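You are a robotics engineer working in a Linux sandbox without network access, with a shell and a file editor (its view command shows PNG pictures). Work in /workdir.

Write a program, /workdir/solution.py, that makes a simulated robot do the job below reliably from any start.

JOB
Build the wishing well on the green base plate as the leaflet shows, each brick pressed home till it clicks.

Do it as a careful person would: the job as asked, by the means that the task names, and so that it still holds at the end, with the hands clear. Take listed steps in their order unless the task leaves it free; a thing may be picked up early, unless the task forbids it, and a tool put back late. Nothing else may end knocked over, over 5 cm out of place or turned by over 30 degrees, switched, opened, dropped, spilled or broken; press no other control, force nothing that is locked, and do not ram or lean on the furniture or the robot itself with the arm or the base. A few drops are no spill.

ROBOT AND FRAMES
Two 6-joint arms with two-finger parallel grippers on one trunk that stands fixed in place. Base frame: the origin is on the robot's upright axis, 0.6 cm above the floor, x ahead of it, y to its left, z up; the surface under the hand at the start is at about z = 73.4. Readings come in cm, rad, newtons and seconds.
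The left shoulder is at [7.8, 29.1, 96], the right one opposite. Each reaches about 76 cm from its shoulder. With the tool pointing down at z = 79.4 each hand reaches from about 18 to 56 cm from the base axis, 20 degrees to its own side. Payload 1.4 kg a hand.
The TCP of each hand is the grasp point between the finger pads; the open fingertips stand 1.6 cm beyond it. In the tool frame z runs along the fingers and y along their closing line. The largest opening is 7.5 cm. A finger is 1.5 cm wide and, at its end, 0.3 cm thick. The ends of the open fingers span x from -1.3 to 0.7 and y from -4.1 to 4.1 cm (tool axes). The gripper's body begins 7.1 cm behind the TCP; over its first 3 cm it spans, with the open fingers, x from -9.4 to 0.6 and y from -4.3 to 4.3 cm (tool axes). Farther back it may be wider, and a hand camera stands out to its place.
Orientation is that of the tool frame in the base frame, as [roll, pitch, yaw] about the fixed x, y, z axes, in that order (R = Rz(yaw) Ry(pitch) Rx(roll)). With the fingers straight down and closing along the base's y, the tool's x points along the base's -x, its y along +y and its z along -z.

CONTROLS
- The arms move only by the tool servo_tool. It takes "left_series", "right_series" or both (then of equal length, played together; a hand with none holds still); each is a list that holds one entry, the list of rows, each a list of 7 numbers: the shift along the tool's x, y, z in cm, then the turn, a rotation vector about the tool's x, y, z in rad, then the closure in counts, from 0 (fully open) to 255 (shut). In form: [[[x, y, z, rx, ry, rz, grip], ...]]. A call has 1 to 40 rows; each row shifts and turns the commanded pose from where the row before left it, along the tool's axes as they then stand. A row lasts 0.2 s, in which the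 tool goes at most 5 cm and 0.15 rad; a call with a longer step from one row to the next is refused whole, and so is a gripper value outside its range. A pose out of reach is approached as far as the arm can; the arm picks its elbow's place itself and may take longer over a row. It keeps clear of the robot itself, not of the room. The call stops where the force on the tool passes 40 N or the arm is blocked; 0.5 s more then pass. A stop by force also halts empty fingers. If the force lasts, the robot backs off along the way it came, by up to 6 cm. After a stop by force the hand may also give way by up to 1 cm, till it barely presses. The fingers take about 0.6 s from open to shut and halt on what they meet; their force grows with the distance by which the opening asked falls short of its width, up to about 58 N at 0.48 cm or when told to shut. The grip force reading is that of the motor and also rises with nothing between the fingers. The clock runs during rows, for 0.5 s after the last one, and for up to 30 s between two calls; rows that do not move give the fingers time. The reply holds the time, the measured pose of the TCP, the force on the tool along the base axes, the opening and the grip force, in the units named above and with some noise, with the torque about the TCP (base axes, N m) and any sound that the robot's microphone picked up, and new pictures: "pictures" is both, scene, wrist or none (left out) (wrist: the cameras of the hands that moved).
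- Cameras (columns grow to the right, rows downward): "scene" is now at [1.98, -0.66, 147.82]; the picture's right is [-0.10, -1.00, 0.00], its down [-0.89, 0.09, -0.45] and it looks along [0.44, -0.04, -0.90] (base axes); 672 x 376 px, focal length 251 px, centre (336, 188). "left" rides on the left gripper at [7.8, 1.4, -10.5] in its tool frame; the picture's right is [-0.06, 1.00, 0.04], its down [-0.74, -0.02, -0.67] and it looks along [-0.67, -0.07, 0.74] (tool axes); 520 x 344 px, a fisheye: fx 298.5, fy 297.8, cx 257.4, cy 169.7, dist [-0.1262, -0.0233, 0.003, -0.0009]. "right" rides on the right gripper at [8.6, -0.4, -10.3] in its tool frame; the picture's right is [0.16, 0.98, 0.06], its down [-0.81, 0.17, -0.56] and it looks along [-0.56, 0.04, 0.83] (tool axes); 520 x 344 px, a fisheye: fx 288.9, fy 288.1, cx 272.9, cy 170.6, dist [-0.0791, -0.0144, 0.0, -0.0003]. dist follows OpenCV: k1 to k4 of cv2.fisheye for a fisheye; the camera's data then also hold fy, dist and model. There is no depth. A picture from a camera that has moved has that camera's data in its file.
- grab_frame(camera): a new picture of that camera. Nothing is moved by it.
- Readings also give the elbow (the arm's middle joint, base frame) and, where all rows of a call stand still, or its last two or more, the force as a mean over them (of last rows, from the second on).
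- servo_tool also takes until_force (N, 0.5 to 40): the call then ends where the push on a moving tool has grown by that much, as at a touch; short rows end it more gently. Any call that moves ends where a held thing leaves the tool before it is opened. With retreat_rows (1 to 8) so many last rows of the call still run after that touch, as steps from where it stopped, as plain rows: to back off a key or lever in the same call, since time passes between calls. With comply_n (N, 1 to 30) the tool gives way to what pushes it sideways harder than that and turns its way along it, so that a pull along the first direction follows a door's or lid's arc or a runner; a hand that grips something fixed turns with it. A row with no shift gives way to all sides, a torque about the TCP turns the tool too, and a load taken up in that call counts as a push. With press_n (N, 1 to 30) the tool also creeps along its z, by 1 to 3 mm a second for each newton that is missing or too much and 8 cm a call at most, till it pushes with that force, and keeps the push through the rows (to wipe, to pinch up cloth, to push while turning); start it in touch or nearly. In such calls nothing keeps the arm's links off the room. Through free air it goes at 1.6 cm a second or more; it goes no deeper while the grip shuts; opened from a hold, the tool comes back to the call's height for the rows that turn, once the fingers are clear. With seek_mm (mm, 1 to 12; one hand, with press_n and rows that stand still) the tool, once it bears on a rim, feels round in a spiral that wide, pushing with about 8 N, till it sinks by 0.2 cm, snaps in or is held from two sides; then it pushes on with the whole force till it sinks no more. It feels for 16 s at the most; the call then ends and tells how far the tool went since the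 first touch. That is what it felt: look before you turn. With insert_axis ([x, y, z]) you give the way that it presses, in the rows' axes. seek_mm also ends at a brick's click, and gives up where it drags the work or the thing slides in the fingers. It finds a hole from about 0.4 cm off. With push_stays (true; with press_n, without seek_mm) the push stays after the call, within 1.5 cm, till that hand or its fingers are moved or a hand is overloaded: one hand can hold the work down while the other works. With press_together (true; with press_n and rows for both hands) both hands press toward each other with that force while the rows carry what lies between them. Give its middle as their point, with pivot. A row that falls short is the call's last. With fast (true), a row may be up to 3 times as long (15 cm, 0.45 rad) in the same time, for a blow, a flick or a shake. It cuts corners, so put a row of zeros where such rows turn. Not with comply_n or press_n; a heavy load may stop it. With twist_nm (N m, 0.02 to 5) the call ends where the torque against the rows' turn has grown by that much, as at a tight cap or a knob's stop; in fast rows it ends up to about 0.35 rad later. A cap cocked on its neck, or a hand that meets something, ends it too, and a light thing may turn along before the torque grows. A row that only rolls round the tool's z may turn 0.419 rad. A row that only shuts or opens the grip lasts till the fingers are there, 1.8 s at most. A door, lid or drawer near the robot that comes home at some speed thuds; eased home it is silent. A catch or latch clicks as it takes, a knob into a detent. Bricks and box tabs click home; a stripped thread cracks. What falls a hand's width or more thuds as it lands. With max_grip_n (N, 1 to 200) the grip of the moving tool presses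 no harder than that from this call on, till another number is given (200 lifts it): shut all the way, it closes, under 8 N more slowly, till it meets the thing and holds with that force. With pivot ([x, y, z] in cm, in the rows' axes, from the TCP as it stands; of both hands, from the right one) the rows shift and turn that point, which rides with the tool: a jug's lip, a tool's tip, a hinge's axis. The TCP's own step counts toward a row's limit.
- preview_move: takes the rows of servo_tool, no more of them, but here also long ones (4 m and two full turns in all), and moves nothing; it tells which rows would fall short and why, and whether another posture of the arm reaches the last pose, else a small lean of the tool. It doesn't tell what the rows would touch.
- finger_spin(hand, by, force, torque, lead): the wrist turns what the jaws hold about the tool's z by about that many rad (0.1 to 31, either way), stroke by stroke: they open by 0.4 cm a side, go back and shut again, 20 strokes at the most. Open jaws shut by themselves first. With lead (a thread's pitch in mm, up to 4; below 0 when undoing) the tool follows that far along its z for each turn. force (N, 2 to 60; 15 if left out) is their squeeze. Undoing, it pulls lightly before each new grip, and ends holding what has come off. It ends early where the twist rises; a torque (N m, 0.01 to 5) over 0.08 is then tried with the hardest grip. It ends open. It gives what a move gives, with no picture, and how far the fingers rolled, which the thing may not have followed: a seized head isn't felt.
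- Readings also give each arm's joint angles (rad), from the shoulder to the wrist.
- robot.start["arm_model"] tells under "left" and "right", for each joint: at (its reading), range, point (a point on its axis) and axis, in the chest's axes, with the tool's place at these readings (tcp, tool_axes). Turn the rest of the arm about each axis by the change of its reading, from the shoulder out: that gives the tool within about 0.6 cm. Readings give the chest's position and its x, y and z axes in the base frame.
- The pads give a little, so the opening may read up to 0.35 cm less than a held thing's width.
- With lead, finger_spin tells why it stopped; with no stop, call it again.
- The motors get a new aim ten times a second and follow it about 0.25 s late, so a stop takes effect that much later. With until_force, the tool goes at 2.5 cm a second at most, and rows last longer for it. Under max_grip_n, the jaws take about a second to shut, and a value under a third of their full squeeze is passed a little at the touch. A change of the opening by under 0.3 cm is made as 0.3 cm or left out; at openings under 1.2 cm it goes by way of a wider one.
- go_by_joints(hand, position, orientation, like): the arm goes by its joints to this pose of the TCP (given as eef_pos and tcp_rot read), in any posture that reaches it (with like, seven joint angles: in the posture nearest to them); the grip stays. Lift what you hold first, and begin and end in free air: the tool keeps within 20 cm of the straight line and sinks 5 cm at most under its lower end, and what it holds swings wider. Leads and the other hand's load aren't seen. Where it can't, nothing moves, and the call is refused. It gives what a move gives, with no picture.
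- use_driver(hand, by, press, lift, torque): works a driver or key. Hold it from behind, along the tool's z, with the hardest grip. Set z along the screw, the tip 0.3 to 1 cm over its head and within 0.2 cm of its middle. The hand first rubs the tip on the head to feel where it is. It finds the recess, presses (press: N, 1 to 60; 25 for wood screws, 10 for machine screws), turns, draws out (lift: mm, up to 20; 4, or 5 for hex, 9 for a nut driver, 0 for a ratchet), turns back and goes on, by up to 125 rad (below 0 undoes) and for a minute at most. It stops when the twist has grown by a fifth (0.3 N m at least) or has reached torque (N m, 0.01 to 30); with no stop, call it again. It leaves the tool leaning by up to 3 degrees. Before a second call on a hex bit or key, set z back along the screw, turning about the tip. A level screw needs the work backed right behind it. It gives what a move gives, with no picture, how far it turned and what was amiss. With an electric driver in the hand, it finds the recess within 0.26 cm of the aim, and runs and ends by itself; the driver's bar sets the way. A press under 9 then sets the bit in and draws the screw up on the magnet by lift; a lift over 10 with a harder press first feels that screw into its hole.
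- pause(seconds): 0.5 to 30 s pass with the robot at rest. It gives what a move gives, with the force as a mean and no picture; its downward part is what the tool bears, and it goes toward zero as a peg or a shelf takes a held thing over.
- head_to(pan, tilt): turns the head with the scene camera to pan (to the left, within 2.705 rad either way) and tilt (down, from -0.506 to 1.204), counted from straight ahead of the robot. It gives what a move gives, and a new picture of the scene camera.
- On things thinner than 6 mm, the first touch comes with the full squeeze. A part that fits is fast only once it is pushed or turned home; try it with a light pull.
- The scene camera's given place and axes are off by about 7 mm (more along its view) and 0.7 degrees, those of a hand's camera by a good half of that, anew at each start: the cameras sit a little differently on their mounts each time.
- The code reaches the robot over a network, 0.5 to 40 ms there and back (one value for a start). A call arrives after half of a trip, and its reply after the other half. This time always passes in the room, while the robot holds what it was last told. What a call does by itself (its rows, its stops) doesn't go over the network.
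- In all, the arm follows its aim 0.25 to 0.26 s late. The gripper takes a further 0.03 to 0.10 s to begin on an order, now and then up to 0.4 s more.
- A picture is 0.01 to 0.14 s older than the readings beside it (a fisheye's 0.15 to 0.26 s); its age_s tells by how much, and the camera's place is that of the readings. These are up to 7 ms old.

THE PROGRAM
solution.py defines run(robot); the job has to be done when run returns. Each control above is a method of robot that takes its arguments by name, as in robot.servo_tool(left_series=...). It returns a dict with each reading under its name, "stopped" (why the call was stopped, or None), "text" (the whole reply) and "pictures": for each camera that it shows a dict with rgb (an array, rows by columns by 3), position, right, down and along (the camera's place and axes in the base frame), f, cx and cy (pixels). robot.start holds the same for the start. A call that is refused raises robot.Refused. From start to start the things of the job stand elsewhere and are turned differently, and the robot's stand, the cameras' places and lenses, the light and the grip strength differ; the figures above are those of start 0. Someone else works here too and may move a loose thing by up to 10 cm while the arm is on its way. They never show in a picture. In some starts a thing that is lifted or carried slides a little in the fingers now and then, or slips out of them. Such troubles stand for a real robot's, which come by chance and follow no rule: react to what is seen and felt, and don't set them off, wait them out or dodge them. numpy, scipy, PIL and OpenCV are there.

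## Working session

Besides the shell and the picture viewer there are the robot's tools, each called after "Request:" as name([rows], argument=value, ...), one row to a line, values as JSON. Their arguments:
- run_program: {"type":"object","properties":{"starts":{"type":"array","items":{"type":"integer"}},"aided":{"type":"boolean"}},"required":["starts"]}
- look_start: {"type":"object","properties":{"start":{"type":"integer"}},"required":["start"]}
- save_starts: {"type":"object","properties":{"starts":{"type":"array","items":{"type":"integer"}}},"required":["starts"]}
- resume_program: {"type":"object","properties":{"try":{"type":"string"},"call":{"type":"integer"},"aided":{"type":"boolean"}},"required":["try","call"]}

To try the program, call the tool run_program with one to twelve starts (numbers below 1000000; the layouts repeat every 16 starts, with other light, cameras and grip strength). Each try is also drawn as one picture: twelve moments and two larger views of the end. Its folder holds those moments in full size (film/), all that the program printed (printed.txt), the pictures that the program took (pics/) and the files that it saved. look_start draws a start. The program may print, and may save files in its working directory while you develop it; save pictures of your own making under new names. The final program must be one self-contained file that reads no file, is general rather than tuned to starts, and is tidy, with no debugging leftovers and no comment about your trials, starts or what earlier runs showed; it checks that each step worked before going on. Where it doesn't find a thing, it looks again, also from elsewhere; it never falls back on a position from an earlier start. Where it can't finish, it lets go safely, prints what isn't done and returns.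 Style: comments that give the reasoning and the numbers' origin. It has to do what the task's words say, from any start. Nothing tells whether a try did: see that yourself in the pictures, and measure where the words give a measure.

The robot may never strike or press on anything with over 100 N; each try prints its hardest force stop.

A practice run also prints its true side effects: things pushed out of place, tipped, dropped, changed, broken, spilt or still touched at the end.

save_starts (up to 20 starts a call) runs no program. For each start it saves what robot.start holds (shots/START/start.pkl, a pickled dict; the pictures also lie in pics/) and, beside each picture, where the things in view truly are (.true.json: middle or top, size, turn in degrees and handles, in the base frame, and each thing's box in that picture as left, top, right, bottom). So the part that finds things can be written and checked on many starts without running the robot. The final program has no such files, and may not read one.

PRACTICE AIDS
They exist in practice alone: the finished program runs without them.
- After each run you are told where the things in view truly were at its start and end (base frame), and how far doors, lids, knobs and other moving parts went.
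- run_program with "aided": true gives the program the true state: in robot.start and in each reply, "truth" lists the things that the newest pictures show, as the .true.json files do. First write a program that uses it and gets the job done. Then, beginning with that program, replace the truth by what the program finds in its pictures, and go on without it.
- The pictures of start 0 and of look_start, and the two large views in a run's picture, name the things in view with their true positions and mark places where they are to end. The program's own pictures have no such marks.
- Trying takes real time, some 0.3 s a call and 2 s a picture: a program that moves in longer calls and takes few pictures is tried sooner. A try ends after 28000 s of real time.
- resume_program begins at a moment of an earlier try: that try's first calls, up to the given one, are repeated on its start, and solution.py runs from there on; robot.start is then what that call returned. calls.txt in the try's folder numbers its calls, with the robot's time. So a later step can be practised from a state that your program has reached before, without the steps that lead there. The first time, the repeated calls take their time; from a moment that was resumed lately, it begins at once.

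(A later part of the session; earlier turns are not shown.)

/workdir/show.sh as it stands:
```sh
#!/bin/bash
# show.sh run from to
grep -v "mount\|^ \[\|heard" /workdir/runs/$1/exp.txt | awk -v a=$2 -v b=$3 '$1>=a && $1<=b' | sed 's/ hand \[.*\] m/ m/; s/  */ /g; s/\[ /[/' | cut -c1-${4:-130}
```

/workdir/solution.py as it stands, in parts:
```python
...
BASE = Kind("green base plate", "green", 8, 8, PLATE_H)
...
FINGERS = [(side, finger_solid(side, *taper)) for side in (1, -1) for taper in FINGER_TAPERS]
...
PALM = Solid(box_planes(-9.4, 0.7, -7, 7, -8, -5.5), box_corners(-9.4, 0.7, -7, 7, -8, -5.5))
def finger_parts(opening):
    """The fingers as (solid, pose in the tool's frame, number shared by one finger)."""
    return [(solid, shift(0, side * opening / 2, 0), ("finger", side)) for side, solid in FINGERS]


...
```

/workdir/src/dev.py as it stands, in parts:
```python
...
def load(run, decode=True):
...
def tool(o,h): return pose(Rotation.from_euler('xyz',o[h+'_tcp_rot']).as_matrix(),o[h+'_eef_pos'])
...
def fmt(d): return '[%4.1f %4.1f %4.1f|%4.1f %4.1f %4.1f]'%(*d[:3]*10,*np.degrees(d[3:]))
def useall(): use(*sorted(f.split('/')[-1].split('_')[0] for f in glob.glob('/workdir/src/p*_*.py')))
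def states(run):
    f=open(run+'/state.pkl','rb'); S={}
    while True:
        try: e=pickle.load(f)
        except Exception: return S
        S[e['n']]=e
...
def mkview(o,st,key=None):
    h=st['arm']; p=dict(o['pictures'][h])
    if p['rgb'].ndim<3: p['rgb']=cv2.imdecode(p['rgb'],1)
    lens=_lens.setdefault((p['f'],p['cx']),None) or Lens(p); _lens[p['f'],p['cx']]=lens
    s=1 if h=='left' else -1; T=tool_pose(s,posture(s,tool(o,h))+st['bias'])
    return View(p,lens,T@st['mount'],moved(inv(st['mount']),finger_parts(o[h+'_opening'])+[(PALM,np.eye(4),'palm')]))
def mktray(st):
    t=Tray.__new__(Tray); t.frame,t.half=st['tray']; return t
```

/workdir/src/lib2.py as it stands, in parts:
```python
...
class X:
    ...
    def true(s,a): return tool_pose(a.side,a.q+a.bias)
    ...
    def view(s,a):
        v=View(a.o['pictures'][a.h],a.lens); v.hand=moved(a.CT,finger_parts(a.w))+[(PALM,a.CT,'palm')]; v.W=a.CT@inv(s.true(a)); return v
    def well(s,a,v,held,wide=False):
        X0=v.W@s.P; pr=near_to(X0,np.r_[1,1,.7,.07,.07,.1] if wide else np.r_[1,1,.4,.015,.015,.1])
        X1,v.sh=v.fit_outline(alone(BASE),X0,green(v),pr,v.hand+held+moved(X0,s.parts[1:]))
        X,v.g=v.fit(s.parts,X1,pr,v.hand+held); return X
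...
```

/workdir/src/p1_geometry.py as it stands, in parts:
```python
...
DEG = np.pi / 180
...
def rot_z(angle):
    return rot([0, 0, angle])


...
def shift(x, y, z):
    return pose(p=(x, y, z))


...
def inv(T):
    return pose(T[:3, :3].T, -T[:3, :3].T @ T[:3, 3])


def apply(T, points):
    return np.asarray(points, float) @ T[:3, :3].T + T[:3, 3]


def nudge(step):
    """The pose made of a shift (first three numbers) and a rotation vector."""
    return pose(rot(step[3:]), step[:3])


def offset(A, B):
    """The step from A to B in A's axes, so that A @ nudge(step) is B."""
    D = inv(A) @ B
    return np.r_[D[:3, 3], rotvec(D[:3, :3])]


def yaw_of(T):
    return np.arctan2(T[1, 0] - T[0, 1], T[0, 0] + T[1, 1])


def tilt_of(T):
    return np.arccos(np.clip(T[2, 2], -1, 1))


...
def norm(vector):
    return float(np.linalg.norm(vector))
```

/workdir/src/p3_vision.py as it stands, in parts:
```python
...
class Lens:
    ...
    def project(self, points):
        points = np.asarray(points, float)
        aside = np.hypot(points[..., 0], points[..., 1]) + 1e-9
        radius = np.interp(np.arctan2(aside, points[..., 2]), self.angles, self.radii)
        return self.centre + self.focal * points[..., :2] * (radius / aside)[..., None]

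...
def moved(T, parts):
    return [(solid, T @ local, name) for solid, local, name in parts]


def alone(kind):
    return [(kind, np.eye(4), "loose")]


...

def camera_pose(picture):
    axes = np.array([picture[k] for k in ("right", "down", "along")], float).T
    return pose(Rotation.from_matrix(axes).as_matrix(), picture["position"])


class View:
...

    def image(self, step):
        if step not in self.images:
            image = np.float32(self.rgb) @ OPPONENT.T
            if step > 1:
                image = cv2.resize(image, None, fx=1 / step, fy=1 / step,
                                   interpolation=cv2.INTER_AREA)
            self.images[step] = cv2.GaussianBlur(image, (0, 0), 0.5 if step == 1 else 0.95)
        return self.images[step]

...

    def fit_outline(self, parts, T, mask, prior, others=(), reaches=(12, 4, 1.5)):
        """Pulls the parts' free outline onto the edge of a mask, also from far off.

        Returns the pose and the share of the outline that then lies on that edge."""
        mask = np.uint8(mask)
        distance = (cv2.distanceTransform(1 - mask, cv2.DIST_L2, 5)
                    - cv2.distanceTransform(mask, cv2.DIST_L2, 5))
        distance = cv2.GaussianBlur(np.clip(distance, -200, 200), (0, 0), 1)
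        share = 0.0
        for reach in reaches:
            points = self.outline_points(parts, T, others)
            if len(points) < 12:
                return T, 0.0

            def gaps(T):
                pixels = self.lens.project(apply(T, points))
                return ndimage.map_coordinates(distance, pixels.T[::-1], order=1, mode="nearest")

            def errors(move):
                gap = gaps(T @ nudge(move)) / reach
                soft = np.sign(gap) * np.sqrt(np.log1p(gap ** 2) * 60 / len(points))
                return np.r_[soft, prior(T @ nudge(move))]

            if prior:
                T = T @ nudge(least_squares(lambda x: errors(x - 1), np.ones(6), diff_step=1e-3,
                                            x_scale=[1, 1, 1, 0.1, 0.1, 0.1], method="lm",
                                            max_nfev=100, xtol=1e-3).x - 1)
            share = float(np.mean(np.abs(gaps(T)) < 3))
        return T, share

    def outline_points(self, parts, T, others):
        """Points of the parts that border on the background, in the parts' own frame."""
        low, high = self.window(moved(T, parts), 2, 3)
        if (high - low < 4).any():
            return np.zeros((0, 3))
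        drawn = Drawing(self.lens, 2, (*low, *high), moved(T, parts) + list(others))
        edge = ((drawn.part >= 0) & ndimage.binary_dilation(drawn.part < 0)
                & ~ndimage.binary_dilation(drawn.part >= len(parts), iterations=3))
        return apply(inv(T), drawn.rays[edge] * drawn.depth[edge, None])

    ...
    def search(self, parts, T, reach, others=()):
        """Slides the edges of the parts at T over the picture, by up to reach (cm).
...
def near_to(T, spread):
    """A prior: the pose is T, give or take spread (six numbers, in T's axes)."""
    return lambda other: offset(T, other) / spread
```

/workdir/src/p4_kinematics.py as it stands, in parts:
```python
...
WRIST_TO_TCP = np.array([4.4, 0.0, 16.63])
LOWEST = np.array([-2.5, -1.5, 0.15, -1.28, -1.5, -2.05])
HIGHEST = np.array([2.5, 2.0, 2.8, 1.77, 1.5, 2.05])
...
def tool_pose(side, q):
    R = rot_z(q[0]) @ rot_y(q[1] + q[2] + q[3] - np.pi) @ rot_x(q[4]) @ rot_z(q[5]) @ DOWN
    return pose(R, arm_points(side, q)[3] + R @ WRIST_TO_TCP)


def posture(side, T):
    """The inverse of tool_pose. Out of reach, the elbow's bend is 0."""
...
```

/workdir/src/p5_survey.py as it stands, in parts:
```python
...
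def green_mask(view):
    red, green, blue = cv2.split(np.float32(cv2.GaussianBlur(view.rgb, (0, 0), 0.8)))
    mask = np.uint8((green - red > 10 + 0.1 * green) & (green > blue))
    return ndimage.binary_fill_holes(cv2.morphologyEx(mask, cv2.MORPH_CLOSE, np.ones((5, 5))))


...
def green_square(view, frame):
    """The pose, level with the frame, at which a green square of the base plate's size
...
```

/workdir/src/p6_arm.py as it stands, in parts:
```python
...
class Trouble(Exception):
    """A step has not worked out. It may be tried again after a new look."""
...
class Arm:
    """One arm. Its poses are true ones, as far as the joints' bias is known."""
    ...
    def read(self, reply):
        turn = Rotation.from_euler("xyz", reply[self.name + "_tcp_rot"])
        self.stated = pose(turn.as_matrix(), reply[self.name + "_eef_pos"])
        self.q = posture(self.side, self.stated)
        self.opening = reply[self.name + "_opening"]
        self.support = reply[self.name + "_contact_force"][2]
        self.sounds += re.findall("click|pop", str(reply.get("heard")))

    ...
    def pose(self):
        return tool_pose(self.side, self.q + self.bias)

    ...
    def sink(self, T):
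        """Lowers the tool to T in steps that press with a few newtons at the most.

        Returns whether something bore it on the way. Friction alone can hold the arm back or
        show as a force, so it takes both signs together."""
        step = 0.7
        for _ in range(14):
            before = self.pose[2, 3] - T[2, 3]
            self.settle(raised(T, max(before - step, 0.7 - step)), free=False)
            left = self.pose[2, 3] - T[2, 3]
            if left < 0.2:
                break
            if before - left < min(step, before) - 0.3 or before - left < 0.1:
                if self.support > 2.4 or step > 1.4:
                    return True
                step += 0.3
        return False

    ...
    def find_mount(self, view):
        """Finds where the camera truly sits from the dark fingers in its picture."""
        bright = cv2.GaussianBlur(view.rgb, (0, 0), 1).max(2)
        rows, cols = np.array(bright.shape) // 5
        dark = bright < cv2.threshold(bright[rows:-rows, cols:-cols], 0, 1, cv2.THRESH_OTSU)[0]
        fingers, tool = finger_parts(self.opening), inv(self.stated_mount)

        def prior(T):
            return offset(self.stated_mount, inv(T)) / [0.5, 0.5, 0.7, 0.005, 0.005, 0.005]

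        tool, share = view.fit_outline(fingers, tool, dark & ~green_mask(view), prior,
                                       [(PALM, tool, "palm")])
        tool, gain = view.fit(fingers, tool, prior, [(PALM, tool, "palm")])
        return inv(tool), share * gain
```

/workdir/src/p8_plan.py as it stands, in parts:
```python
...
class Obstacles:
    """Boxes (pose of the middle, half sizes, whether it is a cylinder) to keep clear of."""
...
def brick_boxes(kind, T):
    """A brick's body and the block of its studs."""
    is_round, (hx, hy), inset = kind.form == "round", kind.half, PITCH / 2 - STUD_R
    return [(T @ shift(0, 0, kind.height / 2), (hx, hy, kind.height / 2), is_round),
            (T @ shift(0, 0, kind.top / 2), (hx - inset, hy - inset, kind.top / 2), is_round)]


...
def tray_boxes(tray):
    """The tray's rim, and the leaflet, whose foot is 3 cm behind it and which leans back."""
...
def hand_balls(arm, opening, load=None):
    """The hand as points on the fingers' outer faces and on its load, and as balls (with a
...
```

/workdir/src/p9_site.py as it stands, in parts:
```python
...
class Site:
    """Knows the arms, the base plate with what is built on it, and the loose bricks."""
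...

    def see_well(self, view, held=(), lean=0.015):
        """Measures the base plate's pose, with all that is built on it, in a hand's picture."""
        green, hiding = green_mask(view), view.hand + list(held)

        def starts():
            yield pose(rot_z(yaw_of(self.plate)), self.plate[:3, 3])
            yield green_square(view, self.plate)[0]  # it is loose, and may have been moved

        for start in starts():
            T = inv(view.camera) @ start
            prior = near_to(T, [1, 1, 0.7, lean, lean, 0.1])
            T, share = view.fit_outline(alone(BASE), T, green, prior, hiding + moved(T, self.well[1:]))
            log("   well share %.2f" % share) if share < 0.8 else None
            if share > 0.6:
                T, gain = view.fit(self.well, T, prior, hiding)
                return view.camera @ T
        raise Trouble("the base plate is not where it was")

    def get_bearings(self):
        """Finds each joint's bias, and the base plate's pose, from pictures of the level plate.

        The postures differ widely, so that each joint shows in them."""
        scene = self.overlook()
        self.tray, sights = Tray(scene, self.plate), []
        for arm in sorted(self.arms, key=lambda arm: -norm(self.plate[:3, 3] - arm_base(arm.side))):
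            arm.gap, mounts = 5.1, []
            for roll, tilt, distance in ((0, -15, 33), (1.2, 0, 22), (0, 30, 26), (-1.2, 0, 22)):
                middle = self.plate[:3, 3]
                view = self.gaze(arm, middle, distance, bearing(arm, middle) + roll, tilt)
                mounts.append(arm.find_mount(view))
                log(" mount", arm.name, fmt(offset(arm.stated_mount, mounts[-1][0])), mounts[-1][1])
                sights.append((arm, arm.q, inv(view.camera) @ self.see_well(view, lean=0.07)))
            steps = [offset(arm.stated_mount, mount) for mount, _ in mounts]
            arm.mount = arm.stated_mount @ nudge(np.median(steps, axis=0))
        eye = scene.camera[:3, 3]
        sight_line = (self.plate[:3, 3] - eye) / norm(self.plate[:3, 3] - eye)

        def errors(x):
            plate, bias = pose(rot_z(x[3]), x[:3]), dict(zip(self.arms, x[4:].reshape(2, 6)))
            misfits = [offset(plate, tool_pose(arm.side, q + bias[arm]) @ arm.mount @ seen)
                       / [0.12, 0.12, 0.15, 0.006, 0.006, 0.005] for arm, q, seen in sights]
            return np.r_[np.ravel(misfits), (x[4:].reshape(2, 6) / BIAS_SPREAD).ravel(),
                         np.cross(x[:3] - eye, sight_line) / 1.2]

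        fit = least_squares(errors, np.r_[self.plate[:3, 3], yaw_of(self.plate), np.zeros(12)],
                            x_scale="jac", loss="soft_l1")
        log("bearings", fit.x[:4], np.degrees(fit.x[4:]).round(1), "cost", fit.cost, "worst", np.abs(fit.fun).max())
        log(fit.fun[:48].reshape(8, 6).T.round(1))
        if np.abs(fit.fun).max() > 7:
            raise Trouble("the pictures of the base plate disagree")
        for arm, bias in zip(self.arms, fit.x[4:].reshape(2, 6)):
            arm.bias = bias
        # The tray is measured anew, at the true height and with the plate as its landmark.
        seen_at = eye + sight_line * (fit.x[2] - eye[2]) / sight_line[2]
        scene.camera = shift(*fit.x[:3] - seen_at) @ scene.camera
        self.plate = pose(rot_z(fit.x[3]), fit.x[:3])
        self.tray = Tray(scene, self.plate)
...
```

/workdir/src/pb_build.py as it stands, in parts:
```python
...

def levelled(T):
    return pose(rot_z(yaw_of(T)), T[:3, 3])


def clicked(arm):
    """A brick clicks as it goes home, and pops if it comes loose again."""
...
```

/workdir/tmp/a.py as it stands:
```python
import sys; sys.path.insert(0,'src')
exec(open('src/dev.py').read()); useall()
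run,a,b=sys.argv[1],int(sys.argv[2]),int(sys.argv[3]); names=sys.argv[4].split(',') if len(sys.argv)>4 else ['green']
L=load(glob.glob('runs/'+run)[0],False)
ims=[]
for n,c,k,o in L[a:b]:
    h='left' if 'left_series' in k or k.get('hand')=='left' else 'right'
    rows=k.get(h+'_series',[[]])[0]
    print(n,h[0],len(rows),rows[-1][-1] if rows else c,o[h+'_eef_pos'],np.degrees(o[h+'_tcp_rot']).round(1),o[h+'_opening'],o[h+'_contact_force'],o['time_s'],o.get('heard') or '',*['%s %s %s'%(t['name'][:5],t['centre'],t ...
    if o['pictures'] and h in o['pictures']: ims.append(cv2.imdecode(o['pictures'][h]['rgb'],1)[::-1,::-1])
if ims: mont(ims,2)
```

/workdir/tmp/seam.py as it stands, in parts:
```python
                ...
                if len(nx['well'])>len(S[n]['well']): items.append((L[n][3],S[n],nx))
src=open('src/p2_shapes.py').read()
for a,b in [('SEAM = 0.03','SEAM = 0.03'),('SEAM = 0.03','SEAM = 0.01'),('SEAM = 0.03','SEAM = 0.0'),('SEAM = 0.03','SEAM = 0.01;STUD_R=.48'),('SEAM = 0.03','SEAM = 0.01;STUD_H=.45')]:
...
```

```bash
cd /workdir; export OMP_NUM_THREADS=1; cat > tmp/wt.py <<'E'
exec(open('src/dev.py').read()); useall()
R=pickle.load(open('tmp/wt0.pkl','rb'))+pickle.load(open('tmp/wt1.pkl','rb')); R.sort(key=lambda r:r[:2])
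print('cpu',np.mean([r[-1] for r in R]))
M=[];bad=np.zeros(4,int);W=[];P=[]
for run,n,w,k,pr,nx,res,_ in R:
    b=max(res,key=lambda r:r[1]); d=[norm((r[0]-b[0])[:3,3]) for r in res]+[norm((nx-b[0])[:3,3])]
    M.append(b[1:]); bad+=np.array(d)>.3; P.append(np.r_[(b[0]-pr)[:3,3],tilt_of(b[0])/DEG])
    W+=[r[1:] for r,x in zip(res,d) if x>.3]
    if max(d)>.3: print(run,n,w,k,(b[0]-pr)[:3,3].round(1),np.round(d,1),*['%.0f/%.2f/%.2f'%r[1:] for r in res])
print(bad); print(np.percentile(M,[0,1,5,50],axis=0)); print(np.percentile(np.abs(P),[50,95,99,100],axis=0))
E
python tmp/wt.py | tail -50; python - <<'E'
import json,glob,collections
c=collections.Counter()
for s in range(100,120):
    T=json.load(open(f'/workdir/shots/{s}/pics/000_scene.true.json'))['things']
    z=[t for t in T if 'green' in t['name']]
    if not z: continue
    for t in T:
        if 'centre' in t: c[t['name'][:22],round(t['centre'][2]-z[0]['centre'][2],1)]+=1
d=collections.defaultdict(list)
for (n,z),k in sorted(c.items()): d[n].append((z,k))
for n in d: print(n,d[n])
E
```

```text
cpu 0.21950543246457999
021_start1 378 check 5 [ 0.1 -0.   0.1] [0.  1.6 0.  1.6] 128/0.64/0.72 64/0.37/0.62 128/0.64/0.72
021_start1 398 miss 6 [-0.  -0.2 -0.1] [0.1 0.6 0.  0.6] 58/0.35/1.00 56/0.17/0.87 60/0.37/1.00
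021_start1 400 miss 6 [0.  0.2 0. ] [0.1 0.  0.7 0.1] 67/0.18/0.86 68/0.17/0.85 60/0.39/1.00
021_start1 404 miss 6 [0.1 0.6 0.1] [0.5 0.7 0.  0.7] 70/0.17/0.69 68/0.15/0.76 71/0.31/0.39
021_start1 410 miss 6 [-0.3 -0.5  0. ] [0.6 0.5 0.  0.6] 68/0.17/0.72 69/0.16/0.72 73/0.34/0.91
021_start1 415 miss 6 [-0.1 -0.6 -0. ] [0.7 0.9 0.  0.9] 67/0.16/0.77 67/0.18/0.69 70/0.38/0.93
021_start1 420 miss 6 [0.2 0.6 0.1] [0.7 0.7 0.  0.6] 65/0.15/0.75 68/0.15/0.78 73/0.32/0.37
021_start1 428 check 6 [-0.9 -2.4  0.1] [2.4 0.  3.2 0.1] 49/0.18/0.85 77/0.49/0.99 66/0.28/0.82
021_start1 485 check 6 [0.  0.1 0.1] [0.  0.3 0.  0.7] 81/0.53/0.94 54/0.39/0.94 81/0.53/0.93
021_start1 504 check 6 [0.  0.1 0.1] [0.  0.  0.  0.8] 82/0.53/0.94 83/0.53/0.94 83/0.54/0.93
021_start12 224 check 3 [ 1.  -0.8  0. ] [1.  0.2 0.  0.1] 50/0.21/0.26 110/0.69/0.88 142/0.73/0.94
021_start6 134 check 2 [ 0.6 -1.   0.1] [0.7 0.  0.  0.1] 80/0.42/0.49 147/0.70/0.86 146/0.70/0.79
[7 6 2 8]
[[ 44.8    0.17   0.37]
 [ 67.13   0.45   0.59]
 [ 88.3    0.56   0.79]
 [153.84   0.65   0.98]]
[[0.05 0.07 0.03 0.34]
 [0.22 0.26 0.1  0.62]
 [0.4  0.55 0.14 0.75]
 [1.05 2.35 0.24 0.88]]
blue two-by-two buildi [(-0.3, 3), (-0.2, 17)]
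brown two-by-six build [(0.0, 20)]
green base plate [(0.0, 20)]
grey two-by-six brick [(0.1, 5), (0.6, 19), (0.7, 16)]
grey two-by-two brick [(0.1, 3), (0.6, 21), (0.7, 16)]
pink round brick [(0.6, 24), (0.7, 16)]
purple two-by-two bric [(0.1, 5), (0.2, 4), (0.6, 7), (0.7, 4)]
purple two-by-two slop [(0.1, 18), (0.2, 14), (0.6, 30), (0.7, 18)]
white round brick [(0.1, 13), (0.2, 9), (0.6, 11), (0.7, 7)]
```

```bash
cd /workdir; python - <<'E'
import glob,re,numpy as np
np.set_printoptions(precision=2,suppress=True)
M={'left':[],'right':[]}
for r in sorted(glob.glob('runs/021*')):
    t=open(r+'/exp.txt').read()
    for h in M:
        v=[[float(x) for x in re.findall(r'-?\d+\.\d',l.split('[')[1].split(']')[0])] for l in t.split('\n') if ' mount '+h in l]
        M[h].append(np.median(v,axis=0))
for h in M: print(h,np.mean(M[h],0),np.std(M[h],0))
G=[];Ld=[]
for r in sorted(glob.glob('runs/021*')):
    for l in open(r+'/exp.txt'):
        if ' grasp ' in l: tilt=float(l.split()[3]); h=l.split()[2]
        if ' ground ' in l and 'TROUBLE' not in l: g=[tilt,float(l.split()[2]),float(l.split()[-1]),h=='left']
        if ' load ' in l: G.append(g+[float(x) for x in re.findall(r'-?\d+\.\d',l.split('[')[1].split(']')[0])])
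G=np.array(G); print(G.mean(0),G.std(0))
A=np.c_[np.ones(len(G)),G[:,0]/10,G[:,2],G[:,3]]
for j in (1,4,5,6): print(j,np.linalg.lstsq(A,G[:,j],rcond=None)[0])
E
python tmp/a.py 021_start0 124 134 none | cut -c1-120;  python tmp/a.py 021_start1 157 164 none | cut -c1-120; grep -h "press" runs/021_start{12,8,14,1,6,11}/exp.txt | awk '{print $3,$4}' | sort | uniq -c; grep -c SLID runs/021*/exp.txt | tr '\n' ' '; tail -qn1 runs/021*/exp.txt
```

```text
left [-0.12 -0.59  0.74  0.16  0.16  0.04] [2.6  2.73 4.98 0.2  0.12 0.22]
right [-0.23 -1.9   2.73  0.01  0.25  0.13] [1.68 2.73 5.53 0.16 0.21 0.23]
[12.84  0.34  4.86  0.34 -1.59  0.06  2.75 -0.14  0.22 -0.15] [6.9  0.09 2.74 0.47 1.21 0.82 1.23 0.58 1.2  0.64]
1 [ 0.41 -0.05 -0.    0.03]
4 [-1.25 -0.22  0.02 -0.47]
5 [ 0.05  0.01  0.05 -0.75]
6 [ 2.58  0.08 -0.01  0.31]
124 r 4 255 [36.7, -13.41, 81.26] [176.6   9.4 -77.9] 0.0 [1.2, 0.3, -1.0] 232.0 
125 r 1 255 [36.69, -13.41, 81.24] [176.6   9.4 -77.9] 0.0 [2.2, 0.0, 0.5] 232.7 
126 r 2 255 [37.61, -15.84, 79.99] [177.2   9.7 -77.5] 0.0 [-3.0, -0.3, -0.1] 234.0 
127 r 1 255 [37.42, -16.13, 79.34] [176.4   9.5 -78.1] 0.0 [0.1, 1.2, 0.6] 234.7 
128 r 1 255 [37.41, -15.94, 78.7] [176.6   9.5 -77.6] 0.0 [-0.1, -0.5, -0.2] 235.4 
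129 r 1 255 [37.45, -16.06, 78.42] [176.6   9.6 -77.9] 0.0 [-1.3, 0.0, 2.6] 236.1 
130 r 4 255 [37.37, -16.1, 78.26] [176.5   9.6 -77.8] 0.0 [-0.2, 0.1, 11.4] 237.5 
131 r 4 255 [37.51, -16.21, 78.16] [176.9   9.2 -77.6] 0.0 [1.1, 0.9, -0.5] 238.8 
132 r 3 255 [37.13, -16.3, 81.71] [176.1   9.  -77.5] 0.0 [-0.5, 0.3, -0.7] 239.9 
133 r 4 255 [36.53, -13.99, 81.38] [176.5   9.3 -77.9] 0.0 [-1.1, -1.0, 0.3] 241.2 
157 r 1 255 [51.96, -21.19, 80.31] [176.4  13.2 160.4] 0.0 [2.0, 0.3, -0.3] 266.2 
158 r 2 255 [51.98, -21.1, 79.74] [176.4  13.2 160.7] 0.0 [0.8, 0.2, 1.8] 267.1 
159 r 1 255 [52.02, -21.2, 79.71] [176.4  13.3 160.4] 0.0 [1.8, -0.6, 4.8] 267.9 
160 r 5 255 [51.91, -21.13, 79.42] [176.5  13.  160.6] 0.0 [0.2, -0.5, 10.5] 269.4 
161 r 5 255 [52.2, -21.04, 79.69] [176.   13.5 160.6] 0.0 [1.4, 0.1, 1.0] 270.9 
162 r 3 255 [51.93, -21.01, 82.72] [176.5  12.5 160.8] 0.0 [0.3, -0.2, -1.6] 272.0 
163 r 4 255 [48.43, -19.92, 82.3] [176.9  11.2 161. ] 0.0 [1.9, 0.1, -0.6] 273.3 
     17 13 ['click']
      3 13 []
     21 16 ['click']
      3 23 ['click']
     34 23 []
     18 25 ['click']
      2 37 ['click']
     34 37 []
runs/021_start0/exp.txt:0 runs/021_start1/exp.txt:1 runs/021_start11/exp.txt:0 runs/021_start12/exp.txt:3 runs/021_start14/exp.txt:6 runs/021_start5/exp.txt:3 runs/021_start6/exp.txt:0 runs/021_start8/exp.txt:2 1222 END sim 1524 s cpu 124 s real 3729 s
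535 END sim 828 s cpu 112 s real 1760 s
320 END sim 690 s cpu 82 s real 1138 s
914 END sim 1208 s cpu 100 s real 2683 s
1093 END sim 1527 s cpu 159 s real 3340 s
1235 END sim 1665 s cpu 121 s real 3844 s
430 END sim 705 s cpu 100 s real 1506 s
1047 END sim 1337 s cpu 99 s real 3136 s
```

```bash
cd /workdir; grep SLID runs/021*/exp.txt | sed 's/runs.021_//; s/exp.txt//; s/  */ /g; s/miss \[[^]]*\]//' | cut -c1-110; ./show.sh 021_start12 208 260 100 | grep -v rests; ./show.sh 021_start6 120 160 100 | grep -v rests
```

```text
start1/: 50 load [-3.4 0.6 0.4| 1.4 -1.3 0.3] m0.52 SLID
start12/: 91 load [ 0.5 0.2 1.8|-0.4 -0.1 -0.1] m0.56 SLID
start12/:855  hand [ 0.4 0.2 -0.4|-0.7 -0.7 -0.2] m0.31 SLID
start12/:896 load [-1.6 -0.4 4.4| 0.4 -0.7 0.6] m0.51 SLID
start14/:125 load [ 1.8 0.1 3.0|-0.5 0.2 -0.1] m0.61 SLID
start14/:206 load [-6.3 0.4 7.1|-0.8 0.8 -1.6] m0.52 SLID
start14/:701 load [-2.1 0.1 2.9| 0.0 4.5 -0.9] m0.39 SLID
start14/:868 load [-1.1 4.0 1.5| 0.7 0.1 -0.0] m0.39 SLID
start14/:939 load [-2.6 -3.8 3.1|-1.0 1.7 -0.4] m0.43 SLID
start14/:966 load [-0.6 0.2 4.1|-0.8 2.8 -0.7] m0.54 SLID
start5/:461 load [-1.6 -0.1 5.4| 0.3 1.6 -4.0] m0.37 SLID
start5/:789 load [-1.1 -3.9 2.5|-1.3 0.1 -0.3] m0.44 SLID
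start5/:889 load [-0.4 0.4 3.9|-1.4 0.8 -0.1] m0.55 SLID
start8/:780 load [-0.1 3.9 2.2| 1.4 0.9 0.1] m0.45 SLID
start8/:896 load [-1.0 3.2 4.3| 0.5 0.1 -0.1] m0.46 SLID
209 press 37 [] [-5.3 4.7 -11.9]
214 check [-0.1 -0.1 2.1|-1.7 2.3 -0.2] rawz 1.5 m0.48 []
219 press 37 ['click'] [-1.9 5.3 -15. ]
224 well share 0.73
224 check [0.2 -0.1 0.0| 0.5 -0.1 -0.2] rawz -0.1 m0.43 ['click']
224 STEP 4 grey 2x2 brick t=367 cost 1.5 [43.17 11.19 74.53]
226 hover [('purple slope', 0.73, array([-8.1, -2.6, 0.2])), ('grey 2x2 brick', 0.66, array([-0.1, -
226 grasp left 10 0 cost 1.5 seat
228 refine [-0.5 -0.2 0.1| 0.2 0.1 -0.1] 0.66
234 ground 0.35 room 4.35 F 3.8
235 refine [0.8 2.1 -1.3| 1.0 -0.5 0.0] 0.51
237 shut [-1.1 -0.0 -0.4|-0.0 0.2 -0.0] 3.05
239 load [-1.6 -0.2 2.9|-0.2 0.0 -0.2] m0.50
241 miss [-0.2 1.5 46.4|-0.8 0.4 0.6] m0.39
243 miss [2.3 1.2 27.2|-0.5 -0.6 0.3] m0.40
249 miss [1.7 0.1 4.0| 0.2 0.3 -0.0] m0.30
252 slide 1.2 [-3.1 0.1 -0.8]
254 miss [0.3 0.4 3.3| 0.3 -0.3 0.4] m0.30
256 press 16 ['click'] [-0.6 0.8 -5.4]
122 check [-0.1 -0.3 3.3| 0.6 0.2 0.0] rawz 3.1 m0.53 []
129 press 37 [] [-6.3 5.6 -15.7]
134 check [0.0 -0.2 1.5| 0.3 1.6 0.1] rawz 1.3 m0.45 []
141 press 37 [] [-7.5 6.6 -14.6]
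146 check [0.0 -0.3 0.6| 0.3 -0.6 0.0] rawz 0.4 m0.55 []
151 press 37 ['click'] [-4. 5.1 -12.1]
155 check [0.1 -0.3 0.0| 0.2 -0.1 0.0] rawz -0.2 m0.47 ['click']
155 STEP 3 grey 2x6 brick t=290 cost 1.8 [57.31 -32.89 75.2 ]
159 hover [('grey 2x6 brick', 0.72, array([-0.1, 0.1, 0.2]))]
159 grasp right 10 0 cost 1.8 seat
```

```bash
cd /workdir; export OMP_NUM_THREADS=1; cat > tmp/c8.py <<'E'
exec(open('src/dev.py').read()); useall()
K={k.name:k for k in globals().values() if isinstance(k,Kind)}
run='runs/021_start8'; L={e[0]:e for e in load(run,False)}; S=states(run)
class A: pass
for s,ns in ((652,range(654,657)),(707,range(709,712)),(949,range(949,952)),(956,range(956,960))):
    st=S[s]; a=A(); a.mount=st['mount']; h=st['arm']
    boxes=tray_boxes(mktray(st))+[b for k,T in st['well'] for b in brick_boxes(K[k],st['plate']@T)]; ob=Obstacles(boxes)
    for n in ns:
        o=L[n][3]; T=tool_pose(1,posture(1,tool(o,h))+st['bias']); B=hand_balls(a,o[h+'_opening'])
        g=np.array([ob.gaps(T,b[None]) for b in B]); 
        print(n,o[h+'_contact_force'],o[h+'_torque'],'body %.1f cam %.1f wrist %.1f fing %.1f (box %d)'%(g[:16].min(),g[16].min(),g[17].min(),g[18:].min(),g[18:].min(0).argmin()),'cam at',(T[:3,:3]@a.mount[:3,3]).round(1))
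L=load('runs/021_start14',False); last=None
for n,c,k,o in L:
    for t in o.get('truth',[]):
        if 'green' in t['name'] or 'tile' in t['name'] and n<50:
            key=t['name'][:5]; p=np.r_[t['centre'][:2],t['yaw']]
            if last is None: last={}
            if key not in last or np.abs(p-last[key])[:2].max()>0.7: print(n,key,p); last[key]=p
E
python tmp/c8.py; ls runs/021_start8/film | head -20
```

```text
654 [-2.3, -0.2, 2.0] [-0.04, -0.05, 0.03] body 6.5 cam 12.3 wrist 9.3 fing 0.2 (box 0) cam at [-5.8  7.4 11.1]
655 [1.9, -0.9, -1.4] [0.04, 0.02, 0.01] body 5.7 cam 11.6 wrist 8.6 fing -0.2 (box 0) cam at [-5.8  7.4 11.1]
656 [-2.3, -0.1, 6.7] [-0.01, -0.25, -0.03] body 5.5 cam 11.4 wrist 8.3 fing -0.3 (box 0) cam at [-5.7  7.4 11.1]
709 [0.6, -0.4, 0.8] [0.02, 0.01, 0.02] body 1.5 cam 12.4 wrist 6.3 fing 0.8 (box 0) cam at [-10.1   6.4   8.3]
710 [0.1, -0.2, 1.9] [0.01, -0.06, 0.06] body 1.0 cam 11.9 wrist 5.8 fing 0.2 (box 0) cam at [-10.1   6.4   8.3]
711 [-0.7, 1.3, 5.1] [0.02, -0.12, 0.06] body 1.0 cam 11.9 wrist 5.7 fing 0.2 (box 0) cam at [-10.1   6.4   8.3]
949 [-0.6, -0.3, 0.1] [0.01, 0.02, 0.02] body 2.6 cam 14.2 wrist 6.9 fing 2.6 (box 0) cam at [-10.7  -7.5   6.3]
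950 [-1.5, 1.8, 0.4] [0.01, 0.02, 0.02] body 1.7 cam 13.4 wrist 6.0 fing 1.7 (box 0) cam at [-10.8  -7.5   6.3]
951 [-0.4, 1.6, 2.8] [-0.22, 0.23, -0.05] body 1.7 cam 13.4 wrist 5.9 fing 1.6 (box 0) cam at [-10.8  -7.4   6.3]
956 [0.3, 0.2, 0.4] [0.02, 0.0, 0.0] body 1.8 cam 2.0 wrist 6.2 fing 2.1 (box 0) cam at [5.9 9.5 9.2]
957 [-0.7, 0.1, 0.1] [-0.01, 0.04, -0.02] body 1.6 cam 1.8 wrist 5.9 fing 1.2 (box 0) cam at [5.8 9.5 9.3]
958 [-0.2, -0.3, 0.8] [0.03, 0.02, 0.05] body 1.3 cam 1.5 wrist 5.4 fing 0.4 (box 0) cam at [5.8 9.5 9.3]
959 [-0.7, 1.2, 5.5] [-0.05, -0.12, 0.02] body 1.4 cam 1.4 wrist 5.4 fing 0.2 (box 0) cam at [5.8 9.5 9.3]
0 green [ 51.7 -16.7  81. ]
0 blue  [ 66.  -34.1   0. ]
39 blue  [ 63.3 -39.2  -1. ]
162 green [ 52.5 -16.2  82. ]
00_0s.png
01_42s.png
02_109s.png
03_159s.png
04_220s.png
05_304s.png
06_468s.png
07_651s.png
08_808s.png
09_946s.png
10_1165s.png
11_1337s.png
```

```bash
cd /workdir; export OMP_NUM_THREADS=1; cat > tmp/mt.py <<'E'
exec(open('src/dev.py').read()); useall()
K={k.name:k for k in globals().values() if isinstance(k,Kind)}
class Rb: pass
fp=finger_parts; res={}
for run in sorted(glob.glob('runs/021*')):
    L={e[0]:e for e in load(run,False)[:30]}; S=states(run)
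    r=Rb(); r.start=L[0][3]
    for p in r.start['pictures'].values(): p['rgb']=cv2.imdecode(p['rgb'],1)
    for h,s in(('left',1),('right',-1)):
        a=Arm(r,h,s); ns=[n for n in sorted(S) if S[n]['arm']==h][:4]
        for give in (0,.11,.2):
            globals()['finger_parts']=lambda o: fp(o+give)
            ms=[a.find_mount(mkview(L[n][3],S[n])) for n in ns]
            res.setdefault(give,[]).append(np.r_[np.median([m[:3,3]-a.stated_mount[:3,3] for m,_ in ms],axis=0)*10,np.median([g for _,g in ms])])
for g,v in res.items(): print(g,np.mean(v,0),np.std(v,0))
E
python tmp/mt.py
```

```text
0 [ 7.46 -1.43 -8.02 39.12] [ 6.77  6.98 12.26  7.26]
0.11 [ 6.57  0.29 -6.58 40.83] [ 6.81  7.99 12.44  7.17]
0.2 [ 6.17  0.19 -5.73 40.51] [5.17 8.17 9.04 6.84]
```

```bash
cd /workdir; export OMP_NUM_THREADS=1; sed -i 's/ms=\[a.find_mount/ms=[a.read(L[n][3]) or a.find_mount/' tmp/mt.py; python tmp/mt.py
```

```text
0 [  0.    -0.29   2.16 111.78] [ 4.52  2.15  4.02 18.07]
0.11 [  1.89  -0.32  -0.24 111.27] [ 4.62  2.34  4.06 17.86]
0.2 [  3.46  -0.35  -2.27 109.83] [ 4.76  2.44  4.09 18.16]
```

```bash
cd /workdir; cat > tmp/sl.py <<'E'
import glob,re,sys,numpy as np,collections
np.set_printoptions(precision=2,suppress=True,linewidth=200)
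num=lambda s:[float(x) for x in re.findall(r'-?\d+\.\d*',s)]
D=[];cnt=collections.defaultdict(list)
for r in sorted(glob.glob('runs/'+sys.argv[1]+'*')):
    rest=None;sl=None;k=0;name=None
    for l in open(r+'/exp.txt'):
        if 'STEP' in l:
            if name and rest is not None: cnt[name].append(k)
            rest=sl=None;k=0;name=' '.join(l.split()[2:5])
        if ' rests ' in l:
            new=np.array(num(l.split('rests')[1]))
            if sl is not None:
                way=-rest[:2]/np.linalg.norm(rest[:2]+1e-6)
                D.append((np.linalg.norm(rest[:2]),sl[0],np.array(sl[1:3])@way,(new-rest)[:2]@way,rest[2],new[2]))
            rest=new;sl=None
        if ' slide ' in l: sl=num(l.split('slide')[1]);k+=1
D=np.array(D); m=np.abs(D[:,4]-4.2)<.01
for lo,hi in((0,.7),(.7,1.2),(1.2,2),(2,3),(3,9)):
    s=m&(D[:,0]>=lo)&(D[:,0]<hi); f=s&(D[:,5]>4.1)
    print(lo,hi,s.sum(),'caught %.2f'%(1-f.sum()/max(s.sum(),1)),'loss',(D[f,2]-D[f,3]).round(1))
for k,v in cnt.items(): print(k,v)
E
python tmp/sl.py 021
```

```text
0 0.7 0 caught 1.00 loss []
0.7 1.2 8 caught 0.88 loss [2.4]
1.2 2 31 caught 0.68 loss [ 1.5  2.9 -3.7  2.   2.5  3.1  4.2  3.6  4.9  5.2]
2 3 24 caught 0.71 loss [ 2.3  1.7  1.   1.9 -0.5  1.2  2.6]
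3 9 9 caught 1.00 loss []
2 blue tile [1, 1, 1, 1, 0, 0, 2, 1]
3 grey 2x6 [1, 1, 2, 0, 1, 8, 1, 1, 2, 2, 1, 2, 1, 0, 1, 2]
4 grey 2x2 [2, 3, 0, 4, 1, 1, 1, 1, 1, 3, 2, 1, 12, 0]
5 white round [1, 1, 3, 0, 0, 0, 1, 0, 0, 2, 1, 0, 0]
6 pink round [0, 0, 0, 1, 0, 0, 0, 0, 1, 0]
7 brown 2x6 [2, 1, 0, 1, 1]
8 purple 2x2 [0, 0, 0, 0, 1]
8 purple slope [1, 1, 1, 10, 0, 1, 1, 0, 1, 7]
9 purple slope [0, 1, 0, 1, 0, 1, 0, 2, 0, 1]
```

```bash
cd /workdir; for s in 5 8 14 0; do awk -v S=$s '/STEP/{if(n>=4) printf "%s\n", buf; buf="== " S $0; n=0; next} / slide /{n++} / miss | slide | rests |REGR|check|press/{buf=buf "\n" $0}' runs/021_start$s/exp.txt | sed 's/ hand \[.*\] m/ m/; s/  */ /g; s/\[ /[/' | awk '/rests|slide|press/{printf " >%s", substr($0,4); next} {printf "\n%s", $0}' | cut -c1-170; done
```

```text
== 8257 STEP 4 grey 2x2 brick t=384 cost 1.5 [44.94 18.05 75.44]
276 miss [0.2 2.9 44.1| 1.1 0.1 0.2] m0.43
278 miss [-3.8 0.4 29.4| 0.4 0.8 -1.0] m0.44
282 miss [-3.3 -0.5 19.0|-0.1 0.3 -0.2] m0.34 > rests [-3.3 -0.3 19.2] > slide 2.3 [8. -0.2 0.3]
290 miss [5.3 -3.3 19.2|-0.9 -1.3 -0.7] m0.36 > rests [5.3 -3.4 19.2]
292 miss [-0.7 0.5 25.1|-0.1 -0.2 -0.2] m0.37
296 miss [-1.5 -0.4 19.2|-0.7 -0.8 0.1] m0.32 > rests [-1.5 -0.4 19.2] > slide 1.7 [3.5 1.5 0. ]
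303 miss [-0.0 0.2 19.5|-0.4 -0.5 0.2] m0.33 > rests [-0.1 -0.1 19.2] > slide 0.8 [1.2 1.3 -0. ]
308 miss [-0.1 0.1 19.4|-0.4 -0.4 0.2] m0.34 > rests [-0.1 -0.1 19.2] > slide 0.8 [1.2 1.3 -0. ]
313 miss [-0.1 0.1 19.4|-0.0 0.0 0.3] m0.33 > rests [-0.1 -0. 19.2] > slide 0.8 [1.1 1.9 -0.1]
318 miss [-0.1 0.2 19.5|-0.3 -0.5 0.1] m0.32 > rests [-0.1 -0.1 19.2] > slide 0.4 [0.4 2. 0.4]
322 miss [-0.8 0.3 19.0| 0.0 -0.2 0.1] m0.32 > rests [-0.7 0.6 19.2] > slide 1.2 [3.2 -2.2 -3.1]
328 check [2.9 0.3 6.4|-0.1 -4.1 -0.2] rawz 6.1 m0.41 []
328 REGRASP
338 miss [1.0 -0.4 5.1|-0.0 -2.1 -0.5] m0.24 > rests [1.1 0.9 6.4] > slide 2.3 [-3.5 -2. 0.3]
346 miss [0.5 -0.9 4.8|-0.2 -1.3 -0.7] m0.21 > rests [0.7 0.6 6.4] > slide 0.8 [-1.6 -1.8 0.5]
351 miss [0.8 -0.6 5.3| 0.4 -1.3 -0.1] m0.20 > rests [1. 0.5 6.4] > slide 2.3 [-2.9 -1.3 0.3]
359 miss [0.8 -0.2 5.9|-0.0 -0.8 0.2] m0.23 > rests [0.9 0.2 6.4] > slide 1.2 [-4.6 -0.6 0.2]
365 miss [-3.7 0.5 4.2|-0.0 0.0 0.4] m0.35 > rests [-3.7 0.4 4.2] > slide 1.7 [9.9 -1.9 -0.4]
371 miss [-0.3 0.4 3.7|-0.1 -1.0 -0.3] m0.24 > rests [-0.3 0. 3.3] > press 23 [] [-1.3 1.3 -3.5]
379 check [-0.1 0.1 0.9|-1.4 -1.1 0.3] rawz 1.4 m0.43 [] > press 13 ['click'] [-0.2 0.4 -0.8]
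389 check [-0.0 0.2 0.3| 0.7 0.3 -0.2] rawz 1.8 m0.45 ['click']
== 8788 STEP 8 purple slope t=1000 cost 0.5 [38.54 -11.1 75.77]
808 miss [0.4 -3.5 37.7| 0.0 1.4 -1.0] m0.46
810 miss [1.2 1.0 29.5|-0.1 1.0 -0.1] m0.40
818 miss [3.5 1.0 3.4| 0.2 -0.7 0.1] m0.32 > rests [2.4 1.1 4.2] > slide 1.7 [-3.4 -2.3 -0.1]
824 miss [2.1 0.6 3.4|-0.3 -0.4 0.8] m0.29 > rests [1. 0.7 4.2] > slide 1.7 [-1.8 -2. 0.3]
830 miss [2.3 0.6 3.7|-0.6 -0.7 1.4] m0.30 > rests [1.6 0.6 4.2] > slide 1.7 [-4.1 -1. -0.2]
836 miss [2.3 0.4 3.7| 0.4 0.1 -0.3] m0.30 > rests [1.7 0.5 4.2] > slide 1.7 [-3.8 -1.2 -0.3]
842 miss [2.5 0.4 3.2|-0.0 0.4 0.1] m0.33 > rests [1.3 0.6 4.2] > slide 2.3 [-4.8 -1.7 -0.4]
849 miss [2.6 0.4 3.1| 0.1 0.5 -0.2] m0.32 > rests [1.2 0.5 4.2] > slide 2.3 [-5.2 -1.4 -0.2]
856 miss [2.2 0.2 3.3|-0.5 0.5 0.5] m0.32 > rests [1.1 0.3 4.2] > slide 1.7 [-3.2 -0.3 -1.2]
862 miss [1.3 -0.3 2.4| 0.0 1.2 -0.7] m0.27 > rests [0.2 -0.2 3.3] > press 23 [] [-2.3 2.3 -4.4]
870 check [0.2 0.3 1.2| 1.0 0.3 0.3] rawz -0.9 m0.59 [] > press 13 ['click'] [-1.2 1.3 -1.2]
882 check [0.2 0.1 1.2| 0.2 -1.7 0.5] rawz -1.6 m0.61 ['click']
```

```bash
cd /workdir; export OMP_NUM_THREADS=1 OPENBLAS_NUM_THREADS=1; cp -r src tmp/src_021; python - <<'E'
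def sub(f,*pairs):
    s=open(f'src/{f}.py').read()
    for a,b in zip(pairs[::2],pairs[1::2]):
        assert s.count(a)==1,(f,a,s.count(a)); s=s.replace(a,b)
    open(f'src/{f}.py','w').write(s)
def between(f,a,b,new):
    s=open(f'src/{f}.py').read(); i=s.index(a); j=s.index(b,i) if b else len(s)
    open(f'src/{f}.py','w').write(s[:i]+new+s[j:])
import inspect
open('tmp/ed.py','w').write('''
def sub(f,*pairs):
    s=open(f'/workdir/src/{f}.py').read()
    for a,b in zip(pairs[::2],pairs[1::2]):
        assert s.count(a)==1,(f,a,s.count(a)); s=s.replace(a,b)
    open(f'/workdir/src/{f}.py','w').write(s)
def between(f,a,b,new):
    s=open(f'/workdir/src/{f}.py').read(); i=s.index(a); j=s.index(b,i) if b else len(s)
    open(f'/workdir/src/{f}.py','w').write(s[:i]+new+s[j:])
''')
sub('p2_shapes','''    return [(solid, shift(0, side * opening / 2, 0), ("finger", side)) for side, solid in FINGERS]''',
'''    apart = opening + 0.11  # a brick's width less the opening that is read when holding it
    return [(solid, shift(0, side * apart / 2, 0), ("finger", side)) for side, solid in FINGERS]''')
sub('p4_kinematics','''LOWEST = np.array([-2.5, -1.5, 0.15,''','''# The elbow is kept from stretching out, where it might fold to its other side.
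LOWEST = np.array([-2.5, -1.5, 0.24,''')
sub('p6_arm','''            if before - left < min(step, before) - 0.3 or before - left < 0.1:
                if self.support > 2.4 or step > 1.4:''','''            if before - left < max(min(step, before) - 0.3, 0.1):
                if self.support > 2.4 or step - (before - left) > 1.3:''')
between('p9_site','    def see_well(','    def get_bearings','''    def see_well(self, view, held=(), lean=0.015):
        """Measures the base plate's pose, with all that is built on it, in a hand's picture."""
        green, hiding = green_mask(view), view.hand + list(held)

        def fits(start):
            """Rows of studs also match when they are one off, and the green outline may be
            hardly in view. So each gives a first guess, and both have a say in the result."""
            guess = inv(view.camera) @ start
            prior = near_to(guess, [1, 1, 0.7, lean, lean, 0.1])
            by_outline = view.fit_outline(alone(BASE), guess, green, prior,
                                          hiding + moved(guess, self.well[1:]))
            for T in (by_outline, view.search(self.well, guess, 2, hiding)[1]):
                T, gain = view.fit(self.well, T, prior, hiding, steps=(2,))
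                sure = (view.search(self.well, T, 0, hiding)[0] + 0.4 * view.outline_share(
                    alone(BASE), T, green, hiding + moved(T, self.well[1:])))
                yield gain * sure, sure, T, prior

        found = list(fits(levelled(self.plate)))
        if best(found)[1] < 0.92:  # the plate is loose, and may have been moved
            square = green_square(view, levelled(self.plate))[0]
            found += [*fits(square), *fits(pose(self.plate[:3, :3], square[:3, 3]))]
        _, sure, T, prior = best(found)
        log("   well sure %.2f" % sure) if sure < 0.8 else None
        if sure < 0.55:
            raise Trouble("the base plate is not where it was")
        return view.camera @ view.fit(self.well, T, prior, hiding, steps=(1,))[0]

''')
between('p3_vision','    def fit_outline(','    def outline_points','''    def fit_outline(self, parts, T, mask, prior, others):
        """Pulls the parts' free outline onto the edge of a mask, also from far off."""
        distance = edge_distance(mask)
        for reach in (12, 4, 1.5):  # pixels; points farther from the edge hardly count
            points = self.outline_points(parts, T, others)
            if len(points) < 12:
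                break

            def errors(move):
                gap = self.sample(distance, apply(T @ nudge(move), points)) / reach
                soft = np.sign(gap) * np.sqrt(np.log1p(gap ** 2) * 60 / len(points))
                return np.r_[soft, prior(T @ nudge(move))]

            # The solver scales its trial steps by the start value, so that must not be zero.
            T = T @ nudge(least_squares(lambda x: errors(x - 1), np.ones(6), diff_step=1e-3,
                                        x_scale=[1, 1, 1, 0.1, 0.1, 0.1], method="lm",
                                        max_nfev=100, xtol=1e-3).x - 1)
        return T

    def outline_share(self, parts, T, mask, others):
        """The share of the parts' free outline that lies on the edge of a mask."""
        gaps = self.sample(edge_distance(mask), apply(T, self.outline_points(parts, T, others)))
        return (np.sum(np.abs(gaps) < 3) + 5) / (len(gaps) + 10)  # a few points tell little

''')
sub('p3_vision','''def camera_pose(''','''def edge_distance(mask):
    """Each pixel's distance from the edge of a mask, below zero inside."""
    mask = np.uint8(mask)
    distance = (cv2.distanceTransform(1 - mask, cv2.DIST_L2, 5)
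                - cv2.distanceTransform(mask, cv2.DIST_L2, 5))
    return cv2.GaussianBlur(np.clip(distance, -200, 200), (0, 0), 1)


def camera_pose(''','''    def image(self, step):''','''    def sample(self, image, points):
        """The values of an image of this view at points in the camera's frame."""
        pixels = self.lens.project(points)
        return ndimage.map_coordinates(image, pixels.T[::-1], order=1, mode="nearest")

    def image(self, step):''')
sub('p6_arm','''        tool, share = view.fit_outline(fingers, tool, dark & ~green_mask(view), prior,
                                       [(PALM, tool, "palm")])
        tool, gain = view.fit(fingers, tool, prior, [(PALM, tool, "palm")])
        return inv(tool), share * gain''','''        palm = [(PALM, tool, "palm")]
        tool = view.fit_outline(fingers, tool, dark & ~green_mask(view), prior, palm)
        return inv(view.fit(fingers, tool, prior, palm)[0])''')
sub('p1_geometry','''def tilt_of(T):''','''def levelled(T):
    return pose(rot_z(yaw_of(T)), T[:3, 3])


def tilt_of(T):''')
sub('p9_site','''                mounts.append(arm.find_mount(view))
                log(" mount", arm.name, fmt(offset(arm.stated_mount, mounts[-1][0])), mounts[-1][1])
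''','''                mounts.append(offset(arm.stated_mount, arm.find_mount(view)))
                log(" mount", arm.name, fmt(mounts[-1]))
''','''            steps = [offset(arm.stated_mount, mount) for mount, _ in mounts]
            arm.mount = arm.stated_mount @ nudge(np.median(steps, axis=0))''','''            arm.mount = arm.stated_mount @ nudge(np.median(mounts, axis=0))''',
'''x_scale="jac", loss="soft_l1")''','''x_scale="jac", loss="soft_l1")
        fit = least_squares(errors, fit.x, x_scale="jac", loss="cauchy", f_scale=2)''',
'''        if np.abs(fit.fun).max() > 7:''','''        if np.sum(np.abs(fit.fun[:6 * len(sights)]).reshape(-1, 6).max(1) > 7) > 1:''')
E
cat > tmp/welltest.py <<'E'
exec(open('src/dev.py').read()); useall()
K={k.name:k for k in globals().values() if isinstance(k,Kind)}
D=pickle.load(open('tmp/wellset.pkl','rb')); R=[]
ref={r[:2]:max(r[6],key=lambda x:x[1]*x[2])[0] for i in(0,1) for r in pickle.load(open('tmp/wt%d.pkl'%i,'rb'))}
rng=np.random.default_rng(int(sys.argv[1])); _best=best; last={}
def best(e):
    last['b']=_best(e); return last['b']
def log(*a): pass
for run,n,w,o,st,nxt,pend in D[int(sys.argv[1])::2]:
    v=mkview(o,st); C=inv(v.camera); S=Site.__new__(Site); S.well=[(K[k],T,i) for i,(k,T) in enumerate(st['well'])]
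    for d in (0,rng.uniform(1,10)):
        S.plate=shift(*rot_z(rng.uniform(0,6.3))@[d,0,0])@st['plate']
        held=moved(inv(st['mount'])@st['load'][1],alone(K[st['load'][0]])) if st['load'] else moved(C@S.plate@pend[1],alone(K[pend[0]])) if pend else []
        try: T=S.see_well(v,held)
        except Trouble: T=v.camera@last['b'][2]
        R.append((run,n,w,len(S.well),d,norm((T-ref[run,n])[:3,3]),last['b'][1],norm((T-S.plate)[:3,3])))
pickle.dump(R,open('tmp/wu%s.pkl'%sys.argv[1],'wb'))
E
(timeout 570 python tmp/welltest.py 0 & timeout 570 python tmp/welltest.py 1; wait) 2>&1 | tail -5; cat > tmp/wu.py <<'E'
import pickle,numpy as np
R=[r for i in(0,1) for r in pickle.load(open('/workdir/tmp/wu%d.pkl'%i,'rb'))]
for z in (True,False):
    X=[r for r in R if (r[4]==0)==z]; ok=np.array([r[5]<.35 for r in X]); s=np.array([r[6] for r in X])
    print('still' if z else 'moved',len(X),'wrong',(~ok).sum(),'right lowest',np.sort(s[ok])[:10].round(2),'wrong highest',np.sort(s[~ok])[::-1][:20].round(2))
print([(r[0],r[1],round(r[5],1)) for r in R if r[4]==0 and r[5]>.35])
E
python tmp/wu.py
```

```text
still 607 wrong 0 right lowest [0.46 0.47 0.69 0.73 0.75 0.77 0.84 0.84 0.84 0.85] wrong highest []
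moved 607 wrong 217 right lowest [0.65 0.7  0.71 0.71 0.72 0.73 0.78 0.79 0.79 0.8 ] wrong highest [0.98 0.87 0.84 0.83 0.82 0.8  0.79 0.77 0.76 0.74 0.74 0.72 0.72 0.72
 0.72 0.71 0.71 0.7  0.7  0.69]
[]
```

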